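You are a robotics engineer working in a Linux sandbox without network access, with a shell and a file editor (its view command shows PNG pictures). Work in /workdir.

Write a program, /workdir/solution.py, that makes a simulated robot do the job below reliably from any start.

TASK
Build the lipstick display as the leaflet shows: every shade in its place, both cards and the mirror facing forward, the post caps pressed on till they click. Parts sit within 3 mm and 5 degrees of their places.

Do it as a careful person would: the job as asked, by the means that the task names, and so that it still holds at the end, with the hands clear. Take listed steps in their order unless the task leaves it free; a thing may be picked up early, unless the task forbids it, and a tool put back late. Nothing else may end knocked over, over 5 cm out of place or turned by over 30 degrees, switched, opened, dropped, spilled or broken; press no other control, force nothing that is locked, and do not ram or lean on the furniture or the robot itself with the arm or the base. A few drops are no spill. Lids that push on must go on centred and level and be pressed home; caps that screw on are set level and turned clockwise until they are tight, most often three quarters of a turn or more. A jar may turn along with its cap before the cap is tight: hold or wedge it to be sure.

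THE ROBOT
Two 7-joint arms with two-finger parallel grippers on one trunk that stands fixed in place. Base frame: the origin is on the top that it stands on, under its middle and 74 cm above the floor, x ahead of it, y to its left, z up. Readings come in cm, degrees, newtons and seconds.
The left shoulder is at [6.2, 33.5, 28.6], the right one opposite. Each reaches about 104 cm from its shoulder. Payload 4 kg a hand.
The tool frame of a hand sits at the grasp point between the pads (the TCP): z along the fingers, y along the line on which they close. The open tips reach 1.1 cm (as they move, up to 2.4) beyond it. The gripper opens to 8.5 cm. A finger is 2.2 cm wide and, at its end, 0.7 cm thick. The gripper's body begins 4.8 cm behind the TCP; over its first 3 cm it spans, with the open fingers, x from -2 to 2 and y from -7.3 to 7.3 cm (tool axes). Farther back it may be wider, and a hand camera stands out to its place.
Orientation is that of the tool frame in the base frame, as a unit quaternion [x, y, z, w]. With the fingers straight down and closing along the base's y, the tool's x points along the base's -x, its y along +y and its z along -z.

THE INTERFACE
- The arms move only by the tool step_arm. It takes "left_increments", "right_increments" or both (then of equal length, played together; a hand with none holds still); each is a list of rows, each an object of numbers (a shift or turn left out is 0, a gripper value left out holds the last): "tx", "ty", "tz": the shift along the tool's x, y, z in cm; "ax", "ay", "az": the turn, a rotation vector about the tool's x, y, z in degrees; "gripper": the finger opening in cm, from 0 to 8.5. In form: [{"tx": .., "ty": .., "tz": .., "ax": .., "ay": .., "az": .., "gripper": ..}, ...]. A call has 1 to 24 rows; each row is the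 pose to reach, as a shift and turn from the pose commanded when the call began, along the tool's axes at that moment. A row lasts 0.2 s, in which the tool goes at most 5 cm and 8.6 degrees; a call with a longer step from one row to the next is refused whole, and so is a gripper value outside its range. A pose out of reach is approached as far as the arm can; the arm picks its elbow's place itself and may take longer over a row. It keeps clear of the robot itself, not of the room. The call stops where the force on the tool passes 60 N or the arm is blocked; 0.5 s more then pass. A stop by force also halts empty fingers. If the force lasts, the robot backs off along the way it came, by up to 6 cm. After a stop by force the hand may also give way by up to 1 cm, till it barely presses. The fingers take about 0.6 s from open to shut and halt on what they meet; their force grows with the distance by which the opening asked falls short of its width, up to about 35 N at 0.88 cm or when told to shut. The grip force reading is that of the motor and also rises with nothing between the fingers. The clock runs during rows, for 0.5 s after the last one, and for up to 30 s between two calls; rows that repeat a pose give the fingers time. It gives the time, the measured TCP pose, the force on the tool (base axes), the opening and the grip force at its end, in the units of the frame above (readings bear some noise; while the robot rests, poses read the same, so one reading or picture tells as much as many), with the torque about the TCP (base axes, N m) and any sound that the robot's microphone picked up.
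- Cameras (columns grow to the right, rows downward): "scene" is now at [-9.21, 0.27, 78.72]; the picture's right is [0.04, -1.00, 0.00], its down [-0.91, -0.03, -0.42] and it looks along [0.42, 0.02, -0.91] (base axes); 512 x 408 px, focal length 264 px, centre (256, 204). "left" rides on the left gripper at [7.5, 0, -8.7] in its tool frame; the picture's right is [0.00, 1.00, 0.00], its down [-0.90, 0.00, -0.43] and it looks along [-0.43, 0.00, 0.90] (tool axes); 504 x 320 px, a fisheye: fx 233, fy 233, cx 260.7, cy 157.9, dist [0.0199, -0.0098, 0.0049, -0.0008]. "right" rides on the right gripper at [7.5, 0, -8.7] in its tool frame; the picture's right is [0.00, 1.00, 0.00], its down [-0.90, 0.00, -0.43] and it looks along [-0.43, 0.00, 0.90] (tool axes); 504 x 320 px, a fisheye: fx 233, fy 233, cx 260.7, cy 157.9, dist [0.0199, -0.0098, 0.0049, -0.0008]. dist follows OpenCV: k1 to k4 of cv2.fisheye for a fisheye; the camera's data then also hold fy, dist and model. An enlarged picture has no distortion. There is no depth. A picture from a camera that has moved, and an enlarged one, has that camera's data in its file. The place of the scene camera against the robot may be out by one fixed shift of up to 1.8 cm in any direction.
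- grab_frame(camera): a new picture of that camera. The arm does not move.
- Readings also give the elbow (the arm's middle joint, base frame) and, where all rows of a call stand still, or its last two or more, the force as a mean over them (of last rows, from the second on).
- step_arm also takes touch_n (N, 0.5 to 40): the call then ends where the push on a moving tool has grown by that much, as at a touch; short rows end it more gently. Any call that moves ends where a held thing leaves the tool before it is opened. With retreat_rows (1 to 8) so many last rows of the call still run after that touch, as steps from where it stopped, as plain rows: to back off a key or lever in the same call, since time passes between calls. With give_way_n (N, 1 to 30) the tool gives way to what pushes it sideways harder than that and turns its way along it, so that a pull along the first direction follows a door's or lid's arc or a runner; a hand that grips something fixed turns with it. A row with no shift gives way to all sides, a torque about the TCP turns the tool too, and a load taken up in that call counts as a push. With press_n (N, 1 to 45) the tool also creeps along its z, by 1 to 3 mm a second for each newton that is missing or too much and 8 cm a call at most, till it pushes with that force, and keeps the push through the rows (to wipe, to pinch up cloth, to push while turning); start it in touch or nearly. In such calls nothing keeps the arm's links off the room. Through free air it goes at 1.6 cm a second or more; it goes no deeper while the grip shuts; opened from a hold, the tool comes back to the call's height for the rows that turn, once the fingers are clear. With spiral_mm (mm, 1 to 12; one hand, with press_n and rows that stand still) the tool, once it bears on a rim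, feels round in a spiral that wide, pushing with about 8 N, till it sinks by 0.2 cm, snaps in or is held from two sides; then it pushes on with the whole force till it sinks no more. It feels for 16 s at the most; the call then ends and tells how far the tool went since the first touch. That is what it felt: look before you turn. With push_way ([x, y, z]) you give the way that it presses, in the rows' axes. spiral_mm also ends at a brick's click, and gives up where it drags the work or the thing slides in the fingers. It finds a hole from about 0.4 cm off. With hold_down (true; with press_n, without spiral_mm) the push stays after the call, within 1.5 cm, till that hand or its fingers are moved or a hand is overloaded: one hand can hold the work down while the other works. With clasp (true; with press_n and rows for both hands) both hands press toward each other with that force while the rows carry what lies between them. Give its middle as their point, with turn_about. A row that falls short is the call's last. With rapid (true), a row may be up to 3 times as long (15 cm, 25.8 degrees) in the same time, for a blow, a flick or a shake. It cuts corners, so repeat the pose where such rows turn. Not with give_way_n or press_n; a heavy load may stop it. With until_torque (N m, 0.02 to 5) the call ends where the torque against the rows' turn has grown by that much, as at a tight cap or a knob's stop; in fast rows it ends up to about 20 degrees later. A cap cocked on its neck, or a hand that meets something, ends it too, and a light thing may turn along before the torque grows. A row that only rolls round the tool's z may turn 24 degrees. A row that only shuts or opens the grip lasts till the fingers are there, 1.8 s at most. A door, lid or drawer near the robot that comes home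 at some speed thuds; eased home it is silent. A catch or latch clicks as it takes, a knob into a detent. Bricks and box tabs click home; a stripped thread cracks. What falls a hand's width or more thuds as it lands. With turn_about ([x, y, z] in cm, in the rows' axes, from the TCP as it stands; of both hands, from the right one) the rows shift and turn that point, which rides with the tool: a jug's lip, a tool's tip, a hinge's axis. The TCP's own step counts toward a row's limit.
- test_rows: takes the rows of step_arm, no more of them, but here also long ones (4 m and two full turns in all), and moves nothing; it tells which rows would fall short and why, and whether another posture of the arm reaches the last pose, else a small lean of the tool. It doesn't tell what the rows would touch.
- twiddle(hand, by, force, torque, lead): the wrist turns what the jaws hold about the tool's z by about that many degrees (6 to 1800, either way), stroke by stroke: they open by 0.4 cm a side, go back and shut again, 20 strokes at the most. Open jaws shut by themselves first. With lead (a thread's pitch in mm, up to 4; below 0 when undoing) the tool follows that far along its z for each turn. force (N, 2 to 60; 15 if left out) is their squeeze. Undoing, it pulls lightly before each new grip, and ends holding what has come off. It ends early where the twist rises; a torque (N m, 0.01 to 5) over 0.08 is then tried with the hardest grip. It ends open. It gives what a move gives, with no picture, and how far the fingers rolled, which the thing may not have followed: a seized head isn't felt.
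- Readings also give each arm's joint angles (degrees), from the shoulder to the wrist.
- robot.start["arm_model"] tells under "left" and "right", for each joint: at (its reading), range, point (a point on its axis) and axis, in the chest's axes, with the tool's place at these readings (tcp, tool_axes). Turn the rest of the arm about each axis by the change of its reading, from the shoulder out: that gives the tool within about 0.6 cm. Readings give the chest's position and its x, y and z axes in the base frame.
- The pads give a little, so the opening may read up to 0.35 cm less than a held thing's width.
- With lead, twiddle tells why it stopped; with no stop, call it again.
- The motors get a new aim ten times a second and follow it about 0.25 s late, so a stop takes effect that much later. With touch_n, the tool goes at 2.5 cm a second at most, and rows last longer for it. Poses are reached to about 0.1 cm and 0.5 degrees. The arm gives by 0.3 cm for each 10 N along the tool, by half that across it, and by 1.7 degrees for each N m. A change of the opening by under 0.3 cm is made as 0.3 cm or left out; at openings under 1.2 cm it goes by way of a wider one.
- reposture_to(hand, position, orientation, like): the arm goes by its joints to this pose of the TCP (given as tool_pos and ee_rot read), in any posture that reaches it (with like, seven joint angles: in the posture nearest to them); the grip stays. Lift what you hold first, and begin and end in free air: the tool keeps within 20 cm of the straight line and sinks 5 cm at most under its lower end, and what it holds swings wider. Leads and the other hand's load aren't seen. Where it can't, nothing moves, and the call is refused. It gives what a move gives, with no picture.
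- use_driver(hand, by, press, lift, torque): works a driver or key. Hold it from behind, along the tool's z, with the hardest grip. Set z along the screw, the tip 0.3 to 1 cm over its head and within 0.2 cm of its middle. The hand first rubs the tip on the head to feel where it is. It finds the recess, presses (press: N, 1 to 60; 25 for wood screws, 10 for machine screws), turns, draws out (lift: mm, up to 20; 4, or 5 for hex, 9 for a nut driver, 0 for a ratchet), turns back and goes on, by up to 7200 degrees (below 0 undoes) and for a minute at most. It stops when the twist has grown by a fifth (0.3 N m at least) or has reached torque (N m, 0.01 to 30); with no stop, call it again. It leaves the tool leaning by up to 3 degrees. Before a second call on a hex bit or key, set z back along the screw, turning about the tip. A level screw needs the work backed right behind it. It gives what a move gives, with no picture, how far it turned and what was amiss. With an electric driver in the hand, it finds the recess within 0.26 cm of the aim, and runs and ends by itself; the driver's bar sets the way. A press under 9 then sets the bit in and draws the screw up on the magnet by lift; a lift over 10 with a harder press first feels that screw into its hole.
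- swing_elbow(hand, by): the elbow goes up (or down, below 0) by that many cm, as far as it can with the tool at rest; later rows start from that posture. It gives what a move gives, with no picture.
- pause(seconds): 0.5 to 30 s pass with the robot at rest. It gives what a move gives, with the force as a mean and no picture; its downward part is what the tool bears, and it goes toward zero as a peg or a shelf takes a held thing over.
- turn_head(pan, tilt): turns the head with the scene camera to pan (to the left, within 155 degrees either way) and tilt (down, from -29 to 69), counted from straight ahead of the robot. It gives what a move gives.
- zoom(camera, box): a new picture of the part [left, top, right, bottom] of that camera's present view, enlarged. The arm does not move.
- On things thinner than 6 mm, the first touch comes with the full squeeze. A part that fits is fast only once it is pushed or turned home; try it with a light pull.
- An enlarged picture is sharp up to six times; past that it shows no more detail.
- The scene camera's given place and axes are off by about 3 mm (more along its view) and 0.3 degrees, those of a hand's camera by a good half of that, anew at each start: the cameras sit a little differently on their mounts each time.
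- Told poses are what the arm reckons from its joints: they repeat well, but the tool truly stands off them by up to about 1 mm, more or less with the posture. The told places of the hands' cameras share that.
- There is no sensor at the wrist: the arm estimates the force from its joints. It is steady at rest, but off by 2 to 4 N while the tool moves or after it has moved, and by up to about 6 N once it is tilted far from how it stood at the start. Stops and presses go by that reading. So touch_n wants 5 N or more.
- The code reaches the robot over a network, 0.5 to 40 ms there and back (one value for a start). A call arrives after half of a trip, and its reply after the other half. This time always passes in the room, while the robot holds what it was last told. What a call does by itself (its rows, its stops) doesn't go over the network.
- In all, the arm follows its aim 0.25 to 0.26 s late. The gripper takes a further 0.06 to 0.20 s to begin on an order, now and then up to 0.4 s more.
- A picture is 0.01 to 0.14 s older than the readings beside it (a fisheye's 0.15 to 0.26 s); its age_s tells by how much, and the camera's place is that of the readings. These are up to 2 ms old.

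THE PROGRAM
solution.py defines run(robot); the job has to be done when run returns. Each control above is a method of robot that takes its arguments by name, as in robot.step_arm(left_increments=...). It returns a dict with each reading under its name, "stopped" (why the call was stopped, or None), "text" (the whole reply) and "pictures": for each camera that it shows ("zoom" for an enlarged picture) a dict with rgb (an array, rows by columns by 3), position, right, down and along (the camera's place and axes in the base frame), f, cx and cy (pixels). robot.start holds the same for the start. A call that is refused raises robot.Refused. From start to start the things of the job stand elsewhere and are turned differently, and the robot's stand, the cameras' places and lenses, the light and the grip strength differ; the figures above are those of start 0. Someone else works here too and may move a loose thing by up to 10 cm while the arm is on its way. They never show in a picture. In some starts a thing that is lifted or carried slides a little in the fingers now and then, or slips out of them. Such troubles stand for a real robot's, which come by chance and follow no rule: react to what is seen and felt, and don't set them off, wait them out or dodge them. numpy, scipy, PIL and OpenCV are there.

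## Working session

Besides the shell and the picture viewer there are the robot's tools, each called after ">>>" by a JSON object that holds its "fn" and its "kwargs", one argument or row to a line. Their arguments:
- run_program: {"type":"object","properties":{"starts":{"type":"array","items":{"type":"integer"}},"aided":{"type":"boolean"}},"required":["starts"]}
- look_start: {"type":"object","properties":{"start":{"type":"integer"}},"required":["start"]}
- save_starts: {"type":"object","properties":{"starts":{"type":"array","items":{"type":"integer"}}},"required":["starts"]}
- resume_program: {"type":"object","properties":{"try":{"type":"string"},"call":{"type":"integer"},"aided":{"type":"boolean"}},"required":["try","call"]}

Start 0 reads:
time: 0.0
left_tool_pos: [45.76, 3.95, 24.77]
left_ee_rot: [0.001, 1.0, -0.001, 0.0]
left_ft_force: [0.0, 0.0, 0.0]
left_ft_torque: [0.0, 0.0, 0.0]
left_grip_width: 8.51
left_gripper_force: 0.0
left_joint angles: [25.8, 28.8, -16.4, 80.8, 8.2, 71.6, 137.2]
left_elbow: [24.28, 24.8, 65.61]
right_tool_pos: [29.55, -73.12, 28.52]
right_ee_rot: [0.0, 1.0, 0.0, 0.0]
right_ft_force: [0.0, 0.0, 0.0]
right_ft_torque: [0.0, 0.0, 0.0]
right_grip_width: 8.51
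right_gripper_force: 0.1
right_joint angles: [-58.8, 22.5, 1.3, 82.2, -0.5, 75.3, -119.8]
right_elbow: [13.9, -47.12, 67.41]
chest position: [-0.0, -0.01, 28.57]
chest axes: [[1.0, -0.0002, 0.0], [0.0002, 1.0, 0.0], [0.0, 0.0, 1.0]]
head pan, tilt: [2.2, 65.3]
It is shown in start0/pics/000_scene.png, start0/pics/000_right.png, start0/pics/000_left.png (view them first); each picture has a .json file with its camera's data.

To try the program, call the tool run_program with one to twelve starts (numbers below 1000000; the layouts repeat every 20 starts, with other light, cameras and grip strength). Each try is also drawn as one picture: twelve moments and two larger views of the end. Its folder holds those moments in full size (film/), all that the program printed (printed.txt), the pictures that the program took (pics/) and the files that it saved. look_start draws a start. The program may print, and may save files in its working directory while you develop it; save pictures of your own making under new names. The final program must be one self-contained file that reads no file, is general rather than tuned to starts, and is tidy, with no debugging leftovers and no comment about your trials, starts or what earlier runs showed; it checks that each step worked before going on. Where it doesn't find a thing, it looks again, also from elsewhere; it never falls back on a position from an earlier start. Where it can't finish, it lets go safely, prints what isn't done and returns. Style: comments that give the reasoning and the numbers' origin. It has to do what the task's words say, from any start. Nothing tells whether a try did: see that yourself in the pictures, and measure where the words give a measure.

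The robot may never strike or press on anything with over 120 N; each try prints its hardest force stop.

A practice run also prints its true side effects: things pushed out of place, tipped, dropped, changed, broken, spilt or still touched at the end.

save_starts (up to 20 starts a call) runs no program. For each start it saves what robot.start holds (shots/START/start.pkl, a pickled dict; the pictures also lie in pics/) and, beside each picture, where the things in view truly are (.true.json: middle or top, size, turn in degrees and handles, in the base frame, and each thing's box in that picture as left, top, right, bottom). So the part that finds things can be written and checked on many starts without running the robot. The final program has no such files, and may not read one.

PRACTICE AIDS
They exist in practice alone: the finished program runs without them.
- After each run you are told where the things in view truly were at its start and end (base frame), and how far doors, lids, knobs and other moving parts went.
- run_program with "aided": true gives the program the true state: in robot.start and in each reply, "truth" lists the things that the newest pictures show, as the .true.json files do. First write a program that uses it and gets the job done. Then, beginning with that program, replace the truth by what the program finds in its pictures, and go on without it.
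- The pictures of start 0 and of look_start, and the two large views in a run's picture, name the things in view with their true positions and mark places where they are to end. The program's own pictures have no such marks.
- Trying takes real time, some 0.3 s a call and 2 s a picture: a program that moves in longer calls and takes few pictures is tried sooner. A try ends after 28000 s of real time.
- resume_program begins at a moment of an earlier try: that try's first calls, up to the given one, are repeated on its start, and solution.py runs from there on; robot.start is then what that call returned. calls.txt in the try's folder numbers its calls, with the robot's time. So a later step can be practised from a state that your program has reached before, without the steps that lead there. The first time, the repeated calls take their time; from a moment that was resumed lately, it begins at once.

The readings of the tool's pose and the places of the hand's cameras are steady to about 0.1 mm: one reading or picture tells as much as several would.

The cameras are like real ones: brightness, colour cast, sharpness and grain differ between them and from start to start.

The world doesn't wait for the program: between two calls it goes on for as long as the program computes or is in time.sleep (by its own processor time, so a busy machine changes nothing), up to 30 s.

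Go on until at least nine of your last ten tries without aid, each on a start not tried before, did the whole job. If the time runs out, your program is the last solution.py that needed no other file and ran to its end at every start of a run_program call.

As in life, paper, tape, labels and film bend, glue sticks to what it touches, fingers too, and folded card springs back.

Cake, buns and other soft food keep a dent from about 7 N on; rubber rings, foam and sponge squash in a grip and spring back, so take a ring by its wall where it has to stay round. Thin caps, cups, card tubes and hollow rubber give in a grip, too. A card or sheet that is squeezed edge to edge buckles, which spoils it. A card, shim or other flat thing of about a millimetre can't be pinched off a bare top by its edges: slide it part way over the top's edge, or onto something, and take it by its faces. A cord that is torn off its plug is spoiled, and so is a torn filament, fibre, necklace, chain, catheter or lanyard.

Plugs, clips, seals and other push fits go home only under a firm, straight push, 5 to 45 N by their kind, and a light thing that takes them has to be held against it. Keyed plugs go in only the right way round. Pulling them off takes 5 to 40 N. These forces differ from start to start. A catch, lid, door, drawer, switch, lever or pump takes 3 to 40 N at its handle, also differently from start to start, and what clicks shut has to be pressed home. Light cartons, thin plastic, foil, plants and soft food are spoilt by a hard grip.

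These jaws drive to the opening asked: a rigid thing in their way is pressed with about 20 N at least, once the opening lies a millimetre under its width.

```bash
cd /workdir; ls -laR . | head -60; cat start0/pics/*.json; nproc; free -g; python3 -V
```

```text
.:
total 16
drwxr-xr-x  4 agent agent 4096 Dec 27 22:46 .
drwxr-xr-x 22 root  root  4096 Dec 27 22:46 ..
drwxr-xr-x  2 agent agent 4096 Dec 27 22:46 pics
drwxr-xr-x  3 agent agent 4096 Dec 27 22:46 start0

./pics:
total 8
drwxr-xr-x 2 agent agent 4096 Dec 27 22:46 .
drwxr-xr-x 4 agent agent 4096 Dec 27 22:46 ..

./start0:
total 12
drwxr-xr-x 3 agent agent 4096 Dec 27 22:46 .
drwxr-xr-x 4 agent agent 4096 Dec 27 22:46 ..
drwxr-xr-x 2 agent agent 4096 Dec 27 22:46 pics

./start0/pics:
total 820
drwxr-xr-x 2 agent agent   4096 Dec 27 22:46 .
drwxr-xr-x 3 agent agent   4096 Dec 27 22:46 ..
-rw-r--r-- 1 agent agent    268 Jan  1  1970 000_left.json
-rw-r--r-- 1 agent agent 247911 Jan  1  1970 000_left.png
-rw-r--r-- 1 agent agent    269 Jan  1  1970 000_right.json
-rw-r--r-- 1 agent agent 211626 Jan  1  1970 000_right.png
-rw-r--r-- 1 agent agent    193 Jan  1  1970 000_scene.json
-rw-r--r-- 1 agent agent 354342 Jan  1  1970 000_scene.png
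{"position": [38.24, 4.03, 33.59], "right": [0.0014, 1.0, -0.0006], "down": [0.9031, -0.001, 0.4294], "along": [0.4294, -0.0012, -0.9031], "f": 233.0, "cx": 260.7, "cy": 157.9, "fy": 233.0, "dist": [0.0199, -0.0098, 0.0049, -0.0008], "model": "fisheye", "age_s": 0.23}{"position": [22.0, -73.15, 37.26], "right": [0.0001, 1.0, 0.0007], "down": [0.9032, -0.0004, 0.4293], "along": [0.4293, 0.0005, -0.9032], "f": 233.0, "cx": 260.7, "cy": 157.9, "fy": 233.0, "dist": [0.0199, -0.0098, 0.0049, -0.0008], "model": "fisheye", "age_s": 0.238}{"position": [-9.21, 0.27, 78.72], "right": [0.0382, -0.9993, 0.0], "down": [-0.9076, -0.0347, -0.4184], "along": [0.4181, 0.016, -0.9083], "f": 263.6, "cx": 256.0, "cy": 204.0, "age_s": 0.039}2
               total        used        free      shared  buff/cache   available
Mem:               3           0           3           0           0           3
Swap:              0           0           0
Python 3.13.15
```

View /workdir/start0/pics/000_scene.png

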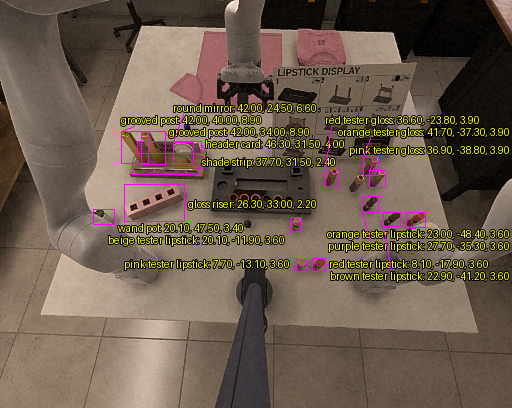

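View /workdir/start0/pics/000_right.png

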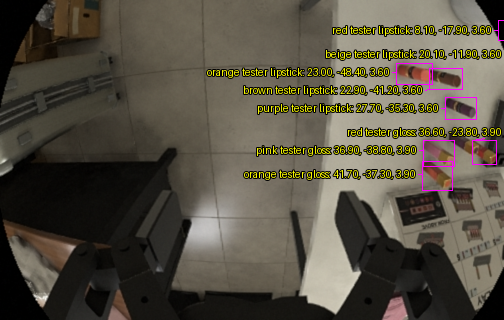

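View /workdir/start0/pics/000_left.png

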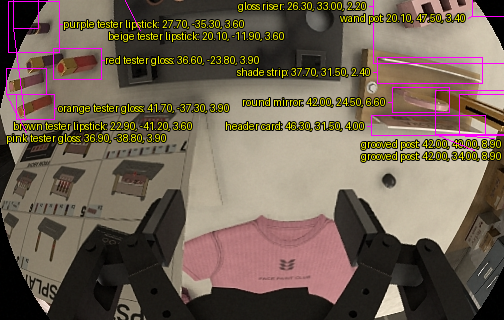

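>>> {"fn": "save_starts", "kwargs": {
  "starts": [0,1,2,3,4,5,6,7,8,9,10,11,12,13,14,15,16,17,18,19]
}}

```text
shots/0: start.pkl, pics/000_scene.true.json, pics/000_right.true.json, pics/000_left.true.json
shots/1: start.pkl, pics/000_scene.true.json, pics/000_right.true.json, pics/000_left.true.json
shots/2: start.pkl, pics/000_scene.true.json, pics/000_right.true.json, pics/000_left.true.json
shots/3: start.pkl, pics/000_scene.true.json, pics/000_right.true.json, pics/000_left.true.json
shots/4: start.pkl, pics/000_scene.true.json, pics/000_right.true.json, pics/000_left.true.json
shots/5: start.pkl, pics/000_scene.true.json, pics/000_right.true.json, pics/000_left.true.json
shots/6: start.pkl, pics/000_scene.true.json, pics/000_right.true.json, pics/000_left.true.json
shots/7: start.pkl, pics/000_scene.true.json, pics/000_right.true.json, pics/000_left.true.json
shots/8: start.pkl, pics/000_scene.true.json, pics/000_right.true.json, pics/000_left.true.json
shots/9: start.pkl, pics/000_scene.true.json, pics/000_right.true.json, pics/000_left.true.json
shots/10: start.pkl, pics/000_scene.true.json, pics/000_right.true.json, pics/000_left.true.json
shots/11: start.pkl, pics/000_scene.true.json, pics/000_right.true.json, pics/000_left.true.json
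shots/12: start.pkl, pics/000_scene.true.json, pics/000_right.true.json, pics/000_left.true.json
shots/13: start.pkl, pics/000_scene.true.json, pics/000_right.true.json, pics/000_left.true.json
shots/14: start.pkl, pics/000_scene.true.json, pics/000_right.true.json, pics/000_left.true.json
shots/15: start.pkl, pics/000_scene.true.json, pics/000_right.true.json, pics/000_left.true.json
shots/16: start.pkl, pics/000_scene.true.json, pics/000_right.true.json, pics/000_left.true.json
shots/17: start.pkl, pics/000_scene.true.json, pics/000_right.true.json, pics/000_left.true.json
shots/18: start.pkl, pics/000_scene.true.json, pics/000_right.true.json, pics/000_left.true.json
shots/19: start.pkl, pics/000_scene.true.json, pics/000_right.true.json, pics/000_left.true.json
```

>>> {"fn": "look_start", "kwargs": {
  "start": 1
}}

```text
time: 0.0
left_tool_pos: [44.71, 10.78, 29.42]
left_ee_rot: [-0.001, 1.0, -0.001, 0.0]
left_ft_force: [0.0, 0.0, 0.0]
left_ft_torque: [0.0, 0.0, 0.0]
left_grip_width: 8.51
left_gripper_force: 0.0
left_joint angles: [7.1, 23.2, -33.6, 83.8, 12.9, 76.8, 138.3]
left_elbow: [22.19, 31.61, 67.4]
right_tool_pos: [44.37, -31.4, 27.38]
right_ee_rot: [0.0, 1.0, 0.0, 0.0]
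right_ft_force: [0.0, 0.0, 0.0]
right_ft_torque: [0.0, 0.0, 0.0]
right_grip_width: 8.51
right_gripper_force: 0.0
right_joint angles: [-49.0, 41.6, -91.0, 97.1, 41.8, 85.3, 133.5]
right_elbow: [23.09, -54.51, 60.5]
chest position: [-0.01, -0.02, 28.59]
chest axes: [[1.0, -0.0002, 0.0], [0.0002, 1.0, 0.0], [0.0, 0.0, 1.0]]
pictures: runs/002_start1/pics/000_scene.png, runs/002_start1/pics/000_right.png, runs/002_start1/pics/000_left.png
```

```bash
cd /workdir; cat shots/0/pics/000_scene.true.json; echo; python3 -c "
import pickle
s=pickle.load(open('shots/0/start.pkl','rb'))
for k,v in s.items():
    if k=='pictures':
        for c,p in v.items(): print(c,{a:(b.shape if hasattr(b,'shape') and b.size>10 else b) for a,b in p.items()})
    else: print(k,repr(v))
"; pip list 2>/dev/null
```

```text
{"time_s": 0.0, "things": [{"name": "grooved post", "centre": [42.0, 40.0, 8.9], "size": [2.4, 2.0, 16.8], "yaw": -90.0, "tilt": 0, "foot_top_z": [0.5, 17.3], "box": [121, 131, 148, 163]}, {"name": "grooved post", "centre": [42.0, 34.0, 8.9], "size": [2.4, 2.0, 16.8], "yaw": -90.0, "tilt": 0, "foot_top_z": [0.5, 17.3], "box": [141, 131, 165, 164]}, {"name": "header card", "centre": [46.3, 31.5, 4.0], "size": [21.7, 0.3, 7.0], "yaw": -90.0, "tilt": 0, "foot_top_z": [0.5, 7.5], "box": [137, 141, 201, 153]}, {"name": "shade strip", "centre": [37.7, 31.5, 2.4], "size": [21.6, 0.3, 3.8], "yaw": -90.0, "tilt": 0, "foot_top_z": [0.5, 4.3], "box": [132, 167, 198, 174]}, {"name": "round mirror", "centre": [42.0, 24.5, 6.6], "size": [6.0, 0.8, 12.2], "yaw": -90.0, "tilt": 0, "foot_top_z": [0.5, 12.7], "box": [173, 142, 193, 163]}, {"name": "gloss riser", "centre": [26.3, 33.0, 2.2], "size": [17.0, 4.0, 4.4], "yaw": -62.0, "tilt": 0, "foot_top_z": [0.0, 4.4], "box": [124, 184, 184, 221]}, {"name":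 "wand pot", "centre": [20.1, 47.5, 3.4], "size": [3.6, 3.6, 6.8], "yaw": -1.0, "tilt": 0, "foot_top_z": [0.0, 6.8], "box": [93, 209, 114, 224]}, {"name": "red tester lipstick", "centre": [8.1, -17.9, 3.6], "size": [2.1, 2.1, 7.2], "yaw": -90.0, "tilt": 0, "foot_top_z": [0.0, 7.2], "box": [312, 258, 325, 271]}, {"name": "orange tester lipstick", "centre": [23.0, -48.4, 3.6], "size": [2.1, 2.1, 7.2], "yaw": -11.0, "tilt": 0, "foot_top_z": [0.0, 7.2], "box": [406, 212, 425, 227]}, {"name": "pink tester lipstick", "centre": [7.7, -13.1, 3.6], "size": [2.1, 2.1, 7.2], "yaw": 119.0, "tilt": 0, "foot_top_z": [0.0, 7.2], "box": [296, 259, 307, 271]}, {"name": "purple tester lipstick", "centre": [27.7, -35.3, 3.6], "size": [2.1, 2.1, 7.2], "yaw": 53.0, "tilt": 0, "foot_top_z": [0.0, 7.2], "box": [362, 196, 378, 212]}, {"name": "beige tester lipstick", "centre": [20.1, -11.9, 3.6], "size": [2.1, 2.1, 7.2], "yaw": -122.0, "tilt": 0, "foot_top_z": [0.0, 7.2], "box": [291, 217, 301, 231]}, {"name": "brown tester lipstick", "centre": [22.9, -41.2, 3.6], "size": [2.1, 2.1, 7.2], "yaw": -136.0, "tilt": 0, "foot_top_z": [0.0, 7.2], "box": [383, 212, 400, 226]}, {"name": "pink tester gloss", "centre": [36.9, -38.8, 3.9], "size": [1.9, 1.9, 7.8], "yaw": -94.0, "tilt": 0, "foot_top_z": [0.0, 7.8], "box": [369, 170, 385, 187]}, {"name": "orange tester gloss", "centre": [41.7, -37.3, 3.9], "size": [1.9, 1.9, 7.8], "yaw": -79.0, "tilt": 0, "foot_top_z": [0.0, 7.8], "box": [363, 157, 378, 175]}, {"name": "red tester gloss", "centre": [36.6, -23.8, 3.9], "size": [1.9, 1.9, 7.8], "yaw": -63.0, "tilt": 0, "foot_top_z": [0.0, 7.8], "box": [325, 169, 338, 187]}]}
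stopped None
text 'time: 0.0\nleft_tool_pos: [45.76, 3.95, 24.77]\nleft_ee_rot: [0.001, 1.0, -0.001, 0.0]\nleft_ft_force: [0.0, 0.0, 0.0]\nleft_ft_torque: [0.0, 0.0, 0.0]\nleft_grip_width: 8.51\nleft_gripper_force: 0.0\nleft_joint angles: [25.8, 28.8, -16.4, 80.8, 8.2, 71.6, 137.2]\nleft_elbow: [24.28, 24.8, 65.61]\nright_tool_pos: [29.55, -73.12, 28.52]\nright_ee_rot: [0.0, 1.0, 0.0, 0.0]\nright_ft_force: [0.0, 0.0, 0.0]\nright_ft_torque: [0.0, 0.0, 0.0]\nright_grip_width: 8.51\nright_gripper_force: 0.1\nright_joint angles: [-58.8, 22.5, 1.3, 82.2, -0.5, 75.3, -119.8]\nright_elbow: [13.9, -47.12, 67.41]\nchest position: [-0.0, -0.01, 28.57]\nchest axes: [[1.0, -0.0002, 0.0], [0.0002, 1.0, 0.0], [0.0, 0.0, 1.0]]\nhead pan, tilt: [2.2, 65.3]'
time 0.0
left_tool_pos [45.76, 3.95, 24.77]
left_ee_rot [0.001, 1.0, -0.001, 0.0]
left_ft_force [0.0, 0.0, 0.0]
left_ft_torque [0.0, 0.0, 0.0]
left_grip_width 8.51
left_gripper_force 0.0
left_joint angles [25.8, 28.8, -16.4, 80.8, 8.2, 71.6, 137.2]
left_elbow [24.28, 24.8, 65.61]
right_tool_pos [29.55, -73.12, 28.52]
right_ee_rot [0.0, 1.0, 0.0, 0.0]
right_ft_force [0.0, 0.0, 0.0]
right_ft_torque [0.0, 0.0, 0.0]
right_grip_width 8.51
right_gripper_force 0.1
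right_joint angles [-58.8, 22.5, 1.3, 82.2, -0.5, 75.3, -119.8]
right_elbow [13.9, -47.12, 67.41]
chest position [-0.0, -0.01, 28.57]
chest axes [[1.0, -0.0002, 0.0], [0.0002, 1.0, 0.0], [0.0, 0.0, 1.0]]
head pan, tilt [2.2, 65.3]
scene {'position': array([-9.21,  0.27, 78.72]), 'right': array([ 0.0382, -0.9993,  0.    ]), 'down': array([-0.9076, -0.0347, -0.4184]), 'along': array([ 0.4181,  0.016 , -0.9083]), 'f': 263.6, 'cx': 256.0, 'cy': 204.0, 'age_s': 0.039, 'rgb': (408, 512, 3)}
right {'position': array([ 22.  , -73.15,  37.26]), 'right': array([1.e-04, 1.e+00, 7.e-04]), 'down': array([ 9.032e-01, -4.000e-04,  4.293e-01]), 'along': array([ 4.293e-01,  5.000e-04, -9.032e-01]), 'f': 233.0, 'cx': 260.7, 'cy': 157.9, 'fy': 233.0, 'dist': array([ 0.0199, -0.0098,  0.0049, -0.0008]), 'model': 'fisheye', 'age_s': 0.238, 'rgb': (320, 504, 3)}
left {'position': array([38.24,  4.03, 33.59]), 'right': array([ 1.4e-03,  1.0e+00, -6.0e-04]), 'down': array([ 0.9031, -0.001 ,  0.4294]), 'along': array([ 0.4294, -0.0012, -0.9031]), 'f': 233.0, 'cx': 260.7, 'cy': 157.9, 'fy': 233.0, 'dist': array([ 0.0199, -0.0098,  0.0049, -0.0008]), 'model': 'fisheye', 'age_s': 0.23, 'rgb': (320, 504, 3)}
arm_model {'left': {'at': [25.76, 28.76, -16.41, 80.82, 8.18, 71.56, 137.23], 'range': [[-175.0, 175.0], [-126.0, 126.0], [-175.0, 175.0], [2.0, 145.0], [-175.0, 175.0], [-117.0, 117.0], [-175.0, 175.0]], 'point': [[6.0, 33.0, -12.83], [6.23, 33.48, 0.0], [15.63, 29.66, 18.45], [24.34, 24.78, 36.97], [38.42, 10.84, 30.48], [45.78, 3.99, 27.13], [45.76, 3.96, 10.39]], 'axis': [[0.0, 0.0, -1.0], [0.4346, 0.9006, 0.0], [0.4334, -0.2091, 0.8766], [0.64, 0.7562, -0.136], [0.6955, -0.6454, -0.3159], [0.68, 0.7332, -0.001], [-0.0003, -0.001, -1.0]], 'slides': [False, False, False, False, False, False,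 False], 'tcp': [45.76, 3.95, -3.82], 'tool_axes': [[-1.0, 0.0013, 0.0003], [0.0013, 1.0, -0.001], [-0.0003, -0.001, -1.0]]}, 'right': {'at': [-58.83, 22.51, 1.32, 82.17, -0.51, 75.35, -119.82], 'range': [[-175.0, 175.0], [-126.0, 126.0], [-175.0, 175.0], [2.0, 145.0], [-175.0, 175.0], [-117.0, 117.0], [-175.0, 175.0]], 'point': [[6.0, -33.0, -12.83], [5.54, -33.28, 0.0], [9.16, -40.5, 19.44], [13.88, -47.07, 38.87], [24.46, -64.25, 33.58], [29.57, -73.13, 30.9], [29.58, -73.12, 14.15]], 'axis': [[0.0, 0.0, 1.0], [0.8556, 0.5176, 0.0], [-0.1981, 0.3276, -0.9238], [0.8664, 0.4992, -0.0088], [-0.481, 0.8393, 0.2534], [0.8676, 0.4973, -0.0002], [0.0004, -0.0003, 1.0]], 'slides': [False, False, False, False, False, False, False], 'tcp': [29.58, -73.11, -0.05], 'tool_axes': [[-1.0, 0.0, 0.0004], [0.0, 1.0, 0.0003], [-0.0004, 0.0003, -1.0]]}}
```

View /workdir/runs/002_start1/pics/000_scene.png

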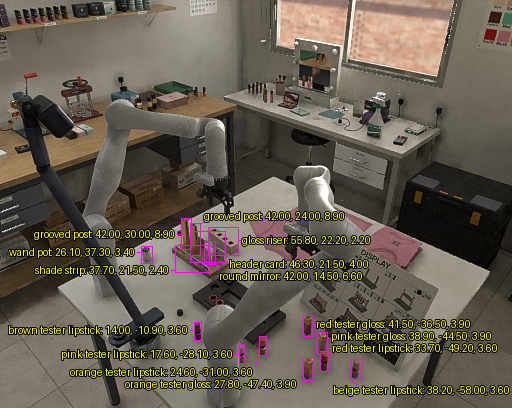

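```bash
cd /workdir; cat runs/002_start1/pics/*.json; echo; python3 -c "
import pickle,numpy as np
from PIL import Image
ims=[]
for i in range(20):
    s=pickle.load(open(f'shots/{i}/start.pkl','rb'))
    p=s['pictures']['scene']
    print(i,p['position'],p['along'],p['f'],p['rgb'].shape,s.get('head pan, tilt'),s['left_tool_pos'],s['right_tool_pos'],s['chest position'], [ (c,s['pictures'][c]['f'],s['pictures'][c]['rgb'].shape,s['pictures'][c].get('model')) for c in ('left','right')])
    ims.append(p['rgb'])
import os
os.makedirs('tmp',exist_ok=True)
for k in range(0,20,6):
    W=Image.new('RGB',(512*3,408*2))
    for j,im in enumerate(ims[k:k+6]): W.paste(Image.fromarray(im),((j%3)*512,(j//3)*408))
    W.save(f'tmp/sc{k}.png')
"
```

```text
{"position": [37.11, 10.81, 38.27], "right": [-0.0007, 1.0, -0.0016], "down": [0.9028, 0.0013, 0.4299], "along": [0.4299, -0.0011, -0.9028], "f": 233.0, "cx": 260.7, "cy": 157.9, "fy": 233.0, "dist": [0.0199, -0.0098, 0.0049, -0.0008], "model": "fisheye", "age_s": 0.213}{"position": [36.83, -31.48, 36.1], "right": [0.0016, 1.0, -0.0003], "down": [0.9025, -0.0014, 0.4307], "along": [0.4307, -0.0011, -0.9025], "f": 233.0, "cx": 260.7, "cy": 157.9, "fy": 233.0, "dist": [0.0199, -0.0098, 0.0049, -0.0008], "model": "fisheye", "age_s": 0.194}{"position": [-47.32, -96.46, 117.05], "right": [0.6919, -0.722, 0.0], "down": [-0.3781, -0.3623, -0.8519], "along": [0.6151, 0.5895, -0.5236], "f": 432.7, "cx": 256.0, "cy": 204.0, "age_s": 0.119}
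0 [-9.21  0.27 78.72] [ 0.4181  0.016  -0.9083] 263.6 (408, 512, 3) [2.2, 65.3] [45.76, 3.95, 24.77] [29.55, -73.12, 28.52] [-0.0, -0.01, 28.57] [('left', 233.0, (320, 504, 3), 'fisheye'), ('right', 233.0, (320, 504, 3), 'fisheye')]
1 [-47.32 -96.46 117.05] [ 0.6151  0.5895 -0.5236] 432.7 (408, 512, 3) None [44.71, 10.78, 29.42] [44.37, -31.4, 27.38] [-0.01, -0.02, 28.59] [('left', 233.0, (320, 504, 3), 'fisheye'), ('right', 233.0, (320, 504, 3), 'fisheye')]
2 [-134.85 -218.43  149.3 ] [ 0.6128  0.6989 -0.3687] 560.5 (408, 512, 3) None [43.45, 14.99, 34.71] [48.95, -23.75, 30.08] [0.01, -0.01, 28.61] [('left', 233.0, (320, 504, 3), 'fisheye'), ('right', 233.0, (320, 504, 3), 'fisheye')]
3 [ -81.43 -175.74  124.33] [ 0.5661  0.7327 -0.3777] 560.5 (408, 512, 3) None [43.65, 14.26, 29.83] [42.97, -16.39, 27.97] [0.01, -0.01, 28.58] [('left', 233.0, (320, 504, 3), 'fisheye'), ('right', 233.0, (320, 504, 3), 'fisheye')]
4 [-9.34 -1.13 78.69] [ 0.4092 -0.0693 -0.9098] 193.0 (408, 512, 3) [-9.6, 65.5] [54.23, -3.11, 33.1] [44.34, -48.03, 32.89] [0.01, 0.01, 28.58] [('left', 233.0, (320, 504, 3), 'fisheye'), ('right', 233.0, (320, 504, 3), 'fisheye')]
5 [-123.32 -207.71  129.18] [ 0.5736  0.7519 -0.325 ] 560.5 (408, 512, 3) None [39.93, 44.1, 30.97] [37.55, 2.21, 25.87] [0.01, 0.01, 28.59] [('left', 233.0, (320, 504, 3), 'fisheye'), ('right', 233.0, (320, 504, 3), 'fisheye')]
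6 [   3.22 -106.38   69.53] [ 0.3392  0.8406 -0.4222] 379.8 (408, 512, 3) None [44.58, 31.03, 28.61] [44.42, -11.82, 32.03] [-0.01, 0.01, 28.58] [('left', 233.0, (320, 504, 3), 'fisheye'), ('right', 233.0, (320, 504, 3), 'fisheye')]
7 [-8.82  0.38 79.04] [ 0.4594  0.0245 -0.8879] 223.6 (408, 512, 3) [3.1, 62.6] [44.65, 10.94, 29.46] [48.74, -23.89, 26.0] [-0.01, -0.01, 28.59] [('left', 233.0, (320, 504, 3), 'fisheye'), ('right', 233.0, (320, 504, 3), 'fisheye')]
8 [-121.96 -138.41  101.58] [ 0.7301  0.6001 -0.3268] 560.5 (408, 512, 3) None [48.41, 24.7, 25.46] [43.15, -15.84, 28.93] [0.0, 0.01, 28.57] [('left', 233.0, (320, 504, 3), 'fisheye'), ('right', 233.0, (320, 504, 3), 'fisheye')]
9 [-9.29 -0.16 78.65] [ 0.4097 -0.0102 -0.9121] 247.7 (408, 512, 3) [-1.4, 65.8] [36.8, 7.72, 32.37] [44.87, -30.67, 32.3] [-0.0, 0.01, 28.57] [('left', 233.0, (320, 504, 3), 'fisheye'), ('right', 233.0, (320, 504, 3), 'fisheye')]
10 [ -35.85 -140.99  121.93] [ 0.4897  0.7282 -0.4794] 510.4 (408, 512, 3) None [43.61, 14.67, 27.33] [48.46, -24.47, 26.19] [0.02, 0.02, 28.6] [('left', 233.0, (320, 504, 3), 'fisheye'), ('right', 233.0, (320, 504, 3), 'fisheye')]
11 [-8.81  0.24 79.05] [ 0.4609  0.0154 -0.8873] 221.8 (408, 512, 3) [1.9, 62.5] [43.96, 13.48, 34.4] [37.18, -27.07, 32.46] [0.0, 0.01, 28.59] [('left', 233.0, (320, 504, 3), 'fisheye'), ('right', 233.0, (320, 504, 3), 'fisheye')]
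12 [-115.99 -159.72   77.99] [ 0.7003  0.6772 -0.2257] 560.5 (408, 512, 3) None [53.82, 7.86, 34.69] [45.21, -30.3, 30.48] [0.01, -0.01, 28.57] [('left', 233.0, (320, 504, 3), 'fisheye'), ('right', 233.0, (320, 504, 3), 'fisheye')]
13 [ -42.13 -146.93   94.46] [ 0.4606  0.8142 -0.3534] 560.5 (408, 512, 3) None [47.09, 38.0, 25.6] [37.4, -4.01, 35.24] [0.0, 0.0, 28.57] [('left', 233.0, (320, 504, 3), 'fisheye'), ('right', 233.0, (320, 504, 3), 'fisheye')]
14 [ -53.04 -222.96   81.96] [ 0.4819  0.8436 -0.2368] 560.5 (408, 512, 3) None [54.32, -0.65, 28.87] [47.34, -43.34, 25.95] [-0.01, 0.0, 28.57] [('left', 233.0, (320, 504, 3), 'fisheye'), ('right', 233.0, (320, 504, 3), 'fisheye')]
15 [ -31.04 -112.66  100.  ] [ 0.4962  0.7111 -0.498 ] 415.5 (408, 512, 3) None [44.45, 11.76, 30.91] [48.89, -30.26, 29.78] [-0.0, 0.01, 28.59] [('left', 233.0, (320, 504, 3), 'fisheye'), ('right', 233.0, (320, 504, 3), 'fisheye')]
16 [  1.2  -89.33 103.09] [ 0.3663  0.7185 -0.5913] 332.8 (408, 512, 3) None [42.07, 18.63, 26.74] [46.28, -28.48, 27.97] [0.0, -0.01, 28.59] [('left', 233.0, (320, 504, 3), 'fisheye'), ('right', 233.0, (320, 504, 3), 'fisheye')]
17 [-8.49 -0.16 79.33] [ 0.4943 -0.0104 -0.8692] 218.6 (408, 512, 3) [-1.2, 60.4] [50.73, 19.53, 27.27] [44.01, -13.23, 25.96] [0.0, 0.0, 28.58] [('left', 233.0, (320, 504, 3), 'fisheye'), ('right', 233.0, (320, 504, 3), 'fisheye')]
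18 [  10.6  -108.02   66.46] [ 0.4066  0.7956 -0.4491] 379.5 (408, 512, 3) None [44.22, 12.62, 32.83] [36.41, -28.15, 33.86] [-0.0, 0.01, 28.57] [('left', 233.0, (320, 504, 3), 'fisheye'), ('right', 233.0, (320, 504, 3), 'fisheye')]
19 [ -59.87 -131.47   91.03] [ 0.555   0.7567 -0.3455] 560.5 (408, 512, 3) None [43.16, 33.16, 33.09] [37.24, -5.14, 29.73] [0.0, -0.0, 28.57] [('left', 233.0, (320, 504, 3), 'fisheye'), ('right', 233.0, (320, 504, 3), 'fisheye')]
```

View /workdir/tmp/sc0.png

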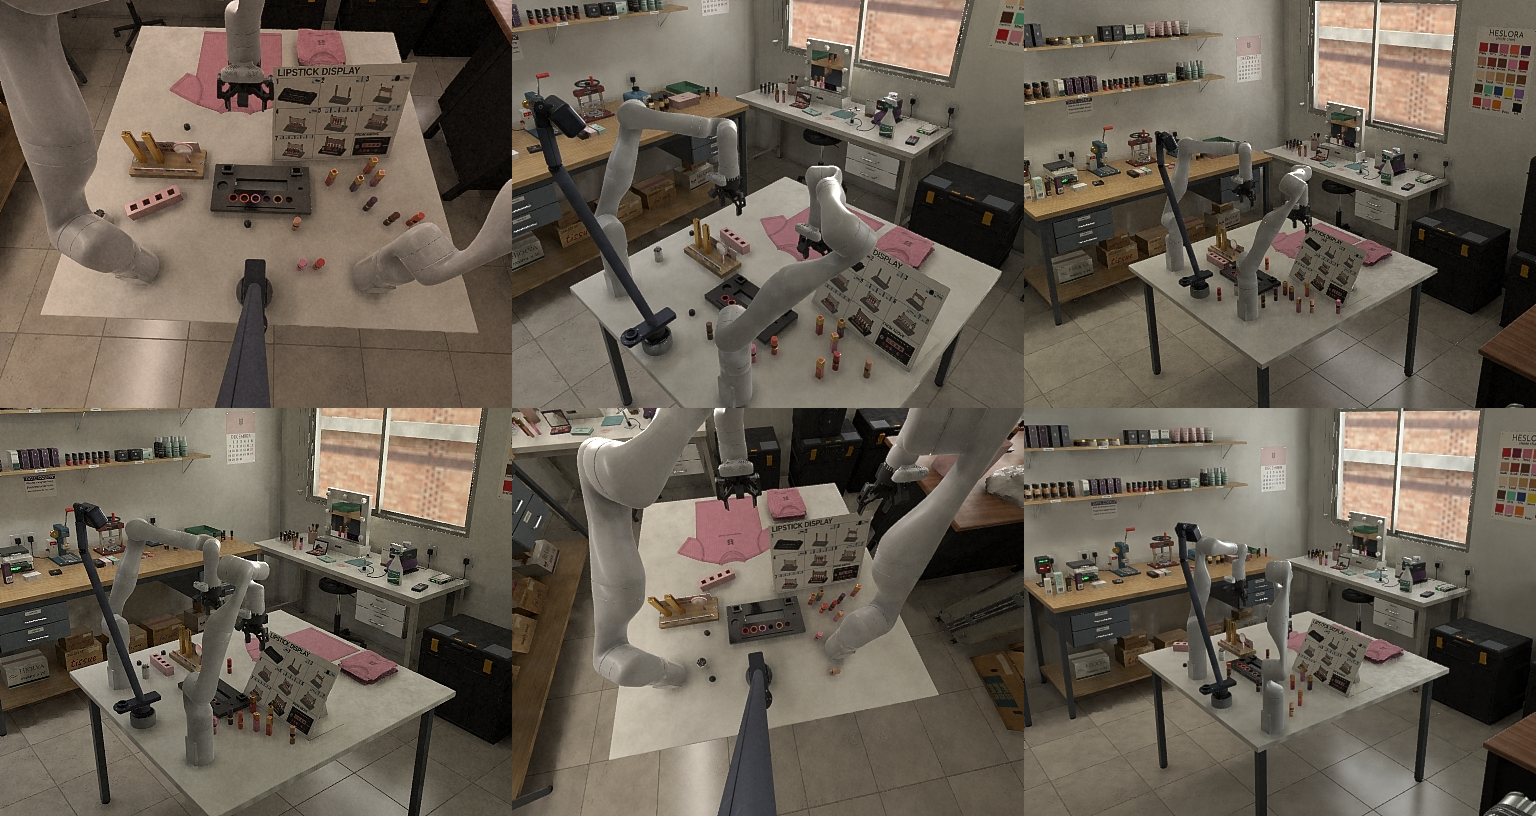

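```bash
cd /workdir; python3 -c "
import json,glob
for i in range(20):
    d={}
    for c in ('scene','left','right'):
        t=json.load(open(f'shots/{i}/pics/000_{c}.true.json'))
        for x in t['things']: d[(x['name'],tuple(x['centre']))]=x
    print('---',i)
    print('; '.join(f\"{x['name'].replace(' tester','').replace('lipstick','L').replace('gloss','G')} {x['centre'][0]},{x['centre'][1]} y{x['yaw']:.0f}\" for k,x in sorted(d.items())))
    if i<1: print(set(tuple(x.keys()) for x in d.values()))
"; python3 -c "
import numpy,scipy,cv2,PIL;print(numpy.__version__,scipy.__version__,cv2.__version__,PIL.__version__)"; python3 -c "import matplotlib; print(matplotlib.__version__)"; python3 -c "import torch"; which gcc g++
```

```text
--- 0
beige L 20.1,-11.9 y-122; brown L 22.9,-41.2 y-136; G riser 26.3,33.0 y-62; grooved post 42.0,34.0 y-90; grooved post 42.0,40.0 y-90; header card 46.3,31.5 y-90; orange G 41.7,-37.3 y-79; orange L 23.0,-48.4 y-11; pink G 36.9,-38.8 y-94; pink L 7.7,-13.1 y119; purple L 27.7,-35.3 y53; red G 36.6,-23.8 y-63; red L 8.1,-17.9 y-90; round mirror 42.0,24.5 y-90; shade strip 37.7,31.5 y-90; wand pot 20.1,47.5 y-1
{('name', 'centre', 'size', 'yaw', 'tilt', 'foot_top_z', 'box'), ('name', 'centre', 'size', 'yaw', 'tilt', 'foot_top_z')}
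--- 1
beige L 38.2,-58.0 y172; brown L 14.0,-10.9 y2; G riser 55.8,22.2 y84; grooved post 42.0,24.0 y-90; grooved post 42.0,30.0 y-90; header card 46.3,21.5 y-90; orange G 27.8,-47.4 y-89; orange L 24.6,-31.0 y-23; pink G 38.9,-44.5 y-117; pink L 17.6,-28.1 y-87; purple L 18.8,-20.1 y-133; red G 41.5,-36.5 y-107; red L 33.7,-49.2 y-38; round mirror 42.0,14.5 y-90; shade strip 37.7,21.5 y-90; wand pot 26.1,37.3 y42
--- 2
beige L 30.8,-51.2 y-6; brown L 16.1,-31.9 y88; G riser 25.9,20.4 y-90; grooved post 37.0,29.0 y-90; grooved post 37.0,35.0 y-90; header card 41.3,26.5 y-90; orange G 39.6,-38.5 y-110; orange L 42.9,-2.8 y-5; pink G 26.3,-46.6 y-85; pink L 39.8,-60.1 y-128; purple L 25.1,-30.9 y-168; red G 32.1,-30.1 y-79; red L 3.7,-12.1 y-13; round mirror 37.0,19.5 y-90; shade strip 32.7,26.5 y-90; wand pot 14.2,-13.3 y-45
--- 3
beige L 37.6,-46.3 y0; brown L 20.1,-7.7 y84; G riser 27.8,35.4 y88; grooved post 42.0,34.0 y-90; grooved post 42.0,40.0 y-90; header card 46.3,31.5 y-90; orange G 34.3,-36.7 y-68; orange L 28.0,-26.6 y126; pink G 32.0,-31.7 y-93; pink L 18.0,-23.4 y10; purple L 26.7,-21.9 y179; red G 38.7,-20.8 y-86; red L 50.6,12.6 y-42; round mirror 42.0,24.5 y-90; shade strip 37.7,31.5 y-90; wand pot 17.9,32.0 y167
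--- 4
beige L -3.5,-28.3 y69; brown L 21.6,-56.5 y26; G riser 46.7,13.2 y-72; grooved post 32.0,29.0 y-90; grooved post 32.0,35.0 y-90; header card 36.3,26.5 y-90; orange G 28.8,-48.3 y-121; orange L 23.0,-31.7 y-81; pink G 18.0,-36.8 y-76; pink L 11.0,-26.0 y108; purple L 26.2,-40.5 y18; red G 27.9,-27.7 y-115; red L 23.4,-36.1 y-171; round mirror 32.0,19.5 y-90; shade strip 27.7,26.5 y-90; wand pot 8.2,20.6 y-81
--- 5
beige L 19.2,-29.3 y44; brown L 15.9,19.0 y107; G riser 18.3,67.0 y136; grooved post 42.0,54.0 y-90; grooved post 42.0,60.0 y-90; header card 46.3,51.5 y-90; orange G 28.8,-23.8 y-58; orange L 19.3,24.0 y-165; pink G 46.2,-4.5 y-71; pink L 21.8,-14.1 y5; purple L 21.1,-0.1 y21; red G 36.4,-8.4 y-107; red L 46.7,26.9 y51; round mirror 42.0,44.5 y-90; shade strip 37.7,51.5 y-90; wand pot 27.2,44.0 y89
--- 6
beige L 22.5,-44.8 y-169; brown L 14.8,-15.1 y57; G riser 16.9,49.0 y-5; grooved post 37.0,34.0 y-90; grooved post 37.0,40.0 y-90; header card 41.3,31.5 y-90; orange G 39.6,-36.8 y-104; orange L 14.8,-4.2 y10; pink G 27.3,-32.3 y-75; pink L 16.5,-32.5 y102; purple L 30.2,-44.8 y-60; red G 32.8,-26.1 y-122; red L 40.4,-7.8 y140; round mirror 37.0,24.5 y-90; shade strip 32.7,31.5 y-90; wand pot 10.1,6.7 y119
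--- 7
beige L 29.8,-20.2 y-179; brown L 18.6,-41.5 y144; G riser 22.3,38.7 y-86; grooved post 37.0,39.0 y-90; grooved post 37.0,45.0 y-90; header card 41.3,36.5 y-90; orange G 30.2,-26.3 y-74; orange L 20.1,-27.1 y93; pink G 24.8,-31.6 y-91; pink L 23.7,-38.1 y-97; purple L 20.0,-22.5 y142; red G 37.8,-20.2 y-114; red L 12.7,-2.9 y-72; round mirror 37.0,29.5 y-90; shade strip 32.7,36.5 y-90; wand pot 49.3,28.5 y-174
--- 8
beige L 10.7,-45.9 y8; brown L 53.3,0.0 y62; G riser 57.3,22.7 y114; grooved post 42.0,34.0 y-90; grooved post 42.0,40.0 y-90; header card 46.3,31.5 y-90; orange G 28.4,-33.8 y-76; orange L 53.7,-10.3 y170; pink G 31.3,-25.5 y-109; pink L 17.5,-11.8 y-37; purple L 34.1,-47.3 y110; red G 35.2,-22.5 y-85; red L 15.8,-36.1 y-93; round mirror 42.0,24.5 y-90; shade strip 37.7,31.5 y-90; wand pot 58.2,40.1 y5
--- 9
beige L 15.1,-44.7 y-1; brown L 27.7,-36.1 y11; G riser 11.1,20.9 y-157; grooved post 37.0,29.0 y-90; grooved post 37.0,35.0 y-90; header card 41.3,26.5 y-90; orange G 26.5,-41.7 y-74; orange L 11.8,-3.5 y-123; pink G 36.9,-43.1 y-54; pink L 13.7,-27.4 y43; purple L 23.4,-46.3 y13; red G 39.9,-16.0 y-57; red L 48.7,-10.9 y-50; round mirror 37.0,19.5 y-90; shade strip 32.7,26.5 y-90; wand pot 47.4,25.4 y-76
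--- 10
beige L 18.1,-40.9 y72; brown L 34.4,-32.5 y13; G riser 11.9,19.7 y169; grooved post 42.0,34.0 y-90; grooved post 42.0,40.0 y-90; header card 46.3,31.5 y-90; orange G 38.2,-44.4 y-101; orange L 28.4,-35.1 y-93; pink G 42.7,-37.4 y-97; pink L 35.9,-39.2 y-121; purple L 19.4,-36.2 y-33; red G 29.1,-28.1 y-56; red L 14.9,-20.0 y-86; round mirror 42.0,24.5 y-90; shade strip 37.7,31.5 y-90; wand pot 14.2,-3.3 y41
--- 11
beige L 48.8,1.0 y89; brown L 20.5,-36.4 y131; G riser 20.1,37.6 y80; grooved post 42.0,34.0 y-90; grooved post 42.0,40.0 y-90; header card 46.3,31.5 y-90; orange G 39.8,-42.9 y-81; orange L 44.6,-41.1 y-109; pink G 45.2,-30.1 y-114; pink L 44.7,-16.3 y-79; purple L 26.9,-31.1 y171; red G 35.6,-22.5 y-52; red L 11.2,-21.8 y99; round mirror 42.0,24.5 y-90; shade strip 37.7,31.5 y-90; wand pot 55.9,31.9 y9
--- 12
beige L 19.3,-27.7 y4; brown L 32.6,-37.3 y99; G riser 25.7,31.3 y-94; grooved post 42.0,29.0 y-90; grooved post 42.0,35.0 y-90; header card 46.3,26.5 y-90; orange G 45.9,-39.9 y-123; orange L 25.4,-44.2 y-150; pink G 36.5,-43.0 y-127; pink L 46.7,-21.4 y-43; purple L 8.2,-6.1 y-49; red G 42.2,-27.9 y-85; red L 21.0,-1.9 y-73; round mirror 42.0,19.5 y-90; shade strip 37.7,26.5 y-90; wand pot 61.4,13.7 y-131
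--- 13
beige L 9.0,-14.8 y-1; brown L 15.5,-14.9 y-112; G riser -3.8,46.6 y79; grooved post 32.0,44.0 y-90; grooved post 32.0,50.0 y-90; header card 36.3,41.5 y-90; orange G 30.7,-36.9 y-64; orange L 19.4,-28.8 y151; pink G 26.6,-18.5 y-124; pink L 21.9,-21.5 y-61; purple L 5.9,13.2 y-68; red G 27.6,-14.1 y-95; red L 14.1,-21.0 y-144; round mirror 32.0,34.5 y-90; shade strip 27.7,41.5 y-90; wand pot 45.2,23.7 y-159
--- 14
beige L 18.4,-51.7 y-156; brown L 23.3,-51.2 y2; G riser 56.7,20.2 y32; grooved post 42.0,24.0 y-90; grooved post 42.0,30.0 y-90; header card 46.3,21.5 y-90; orange G 30.9,-46.6 y-60; orange L 33.4,-40.1 y-107; pink G 35.0,-46.1 y-91; pink L 31.2,-32.6 y-167; purple L 13.2,-43.5 y25; red G 35.8,-30.1 y-73; red L 16.6,-33.4 y-148; round mirror 42.0,14.5 y-90; shade strip 37.7,21.5 y-90; wand pot 26.8,15.4 y92
--- 15
beige L 18.9,-38.2 y-106; brown L 25.0,-48.5 y2; G riser 45.0,0.1 y-20; grooved post 32.0,34.0 y-90; grooved post 32.0,40.0 y-90; header card 36.3,31.5 y-90; orange G 29.9,-43.9 y-84; orange L 26.0,-22.0 y-79; pink G 25.4,-36.8 y-59; pink L 18.7,-25.8 y-148; purple L -0.9,-38.4 y115; red G 34.7,-13.3 y-82; red L 13.1,-29.5 y-103; round mirror 32.0,24.5 y-90; shade strip 27.7,31.5 y-90; wand pot 44.2,27.2 y93
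--- 16
beige L 15.6,1.1 y-59; brown L 19.2,-38.2 y-163; G riser 61.9,30.6 y118; grooved post 42.0,34.0 y-90; grooved post 42.0,40.0 y-90; header card 46.3,31.5 y-90; orange G 36.0,-36.2 y-83; orange L 15.5,-4.3 y-104; pink G 30.7,-37.5 y-65; pink L 28.9,-21.0 y-112; purple L 21.5,-15.5 y87; red G 42.0,-21.7 y-99; red L 13.7,-26.0 y-91; round mirror 42.0,24.5 y-90; shade strip 37.7,31.5 y-90; wand pot 30.2,26.1 y-129
--- 17
beige L 33.0,-51.8 y-85; brown L 54.0,2.5 y161; G riser 44.9,49.9 y164; grooved post 42.0,34.0 y-90; grooved post 42.0,40.0 y-90; header card 46.3,31.5 y-90; orange G 44.2,-46.4 y-72; orange L 17.1,-23.3 y-173; pink G 37.0,-40.0 y-92; pink L 33.0,-44.3 y137; purple L 30.6,-38.6 y118; red G 39.6,-24.0 y-88; red L 34.1,-34.3 y-9; round mirror 42.0,24.5 y-90; shade strip 37.7,31.5 y-90; wand pot 47.4,8.8 y-109
--- 18
beige L 16.8,-4.1 y46; brown L 47.3,-10.6 y-140; G riser 29.3,29.1 y84; grooved post 42.0,29.0 y-90; grooved post 42.0,35.0 y-90; header card 46.3,26.5 y-90; orange G 41.8,-48.4 y-91; orange L 36.0,-49.0 y-3; pink G 45.5,-43.9 y-93; pink L 30.9,-37.3 y32; purple L 35.1,-60.9 y-147; red G 34.9,-26.5 y-62; red L 29.4,-29.8 y127; round mirror 42.0,19.5 y-90; shade strip 37.7,26.5 y-90; wand pot 11.1,-4.6 y-148
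--- 19
beige L 24.8,-26.3 y36; brown L 26.9,-13.0 y-165; G riser 12.8,51.3 y-174; grooved post 42.0,44.0 y-90; grooved post 42.0,50.0 y-90; header card 46.3,41.5 y-90; orange G 33.5,-32.8 y-117; orange L 18.0,5.8 y132; pink G 30.7,-18.3 y-119; pink L 26.6,-35.4 y-126; purple L 16.6,-0.7 y-115; red G 33.4,-11.6 y-127; red L 12.3,3.8 y-37; round mirror 42.0,34.5 y-90; shade strip 37.7,41.5 y-90; wand pot 49.6,14.0 y-25
2.3.5 1.16.1 4.12.0 12.3.0Traceback (most recent call last):
  File "<string>", line 1, in <module>
    import matplotlib; print(matplotlib.__version__)
    ^^^^^^^^^^^^^^^^^
ModuleNotFoundError: No module named 'matplotlib'
Traceback (most recent call last):
  File "<string>", line 1, in <module>
    import torch
ModuleNotFoundError: No module named 'torch'
which: no gcc in (/usr/local/sbin:/usr/local/bin:/usr/sbin:/usr/bin:/sbin:/bin)
which: no g++ in (/usr/local/sbin:/usr/local/bin:/usr/sbin:/usr/bin:/sbin:/bin)
```

```bash
cd /workdir; mkdir -p dev; cat > dev/base.py <<'EOF'
import numpy as np, pickle
from scipy.spatial.transform import Rotation as Rot
from PIL import Image
import cv2

def down(yaw=0.0, pitch=0.0):
    # fingers down, yaw about base z; pitch>0 swings the fingers forward (+x at yaw 0)
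    R0 = np.diag([-1.0, 1.0, -1.0])
    return Rot.from_euler('z', yaw, degrees=True).as_matrix() @ Rot.from_euler('y', -pitch, degrees=True).as_matrix() @ R0

class Arm:
    def __init__(s, robot, side):
        s.robot, s.side = robot, side
        s.read(robot.start); s.p, s.R = s.mp.copy(), s.mR.copy()
    def read(s, r):
        s.r = r
        s.mp = np.array(r[s.side+'_tool_pos'], float)
        s.mR = Rot.from_quat(r[s.side+'_ee_rot']).as_matrix()
    def move(s, p=None, R=None, grip=None, step=4.5, astep=8.0, **kw):
        p = s.p if p is None else np.array(p, float); R = s.R if R is None else R
        while True:
            d = s.R.T @ (p - s.p); rv = Rot.from_matrix(s.R.T @ R).as_rotvec(degrees=True)
            n = max(1, int(np.ceil(max(np.linalg.norm(d)/step, np.linalg.norm(rv)/astep))))
            m = min(n, 24); rows = []
            for i in range(1, m+1):
                row = dict(zip(('tx','ty','tz','ax','ay','az'), map(float, np.r_[d, rv]*i/n)))
                if grip is not None: row['gripper'] = grip
                rows.append(row)
            r = s.robot.step_arm(**{s.side+'_increments': rows}, **kw)
            s.read(r)
            s.p = s.p + s.R @ d*m/n; s.R = s.R @ Rot.from_rotvec(rv*m/n, degrees=True).as_matrix()
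            if r['stopped']:
                print('STOP', r['stopped']); s.p, s.R = s.mp.copy(), s.mR.copy(); return r
            if m == n: return r
EOF
cat dev/base.py > solution.py; cat >> solution.py <<'EOF'

def run(robot):
    print(robot.start.get('truth'))
    for box in ([265,55,425,175],[270,70,345,125],[320,70,395,125],[345,70,420,125],[270,100,345,165],[320,100,405,165],[200,150,320,235],[115,115,215,195],[85,170,200,235],[310,150,435,240]):
        r=robot.zoom(camera='scene', box=box)
    print(r['text']); print({k:(v.shape if k=='rgb' else v) for k,v in r['pictures']['zoom'].items()})
    L=Arm(robot,'left'); R=Arm(robot,'right')
    r=L.move([30,25,30]); print(r['text']); print(r.keys(), r['pictures'].keys())
    r=R.move([35,-25,30],down(0,20)); print(r['text'])
    r=robot.grab_frame(camera='right'); print(r['text']); print(r.keys())
    r=robot.zoom(camera='right', box=[150,60,370,260]);print({k:(v.shape if k=='rgb' else v) for k,v in r['pictures']['zoom'].items()})
    r=robot.grab_frame(camera='left')
EOF
```

```text
(no output)
```

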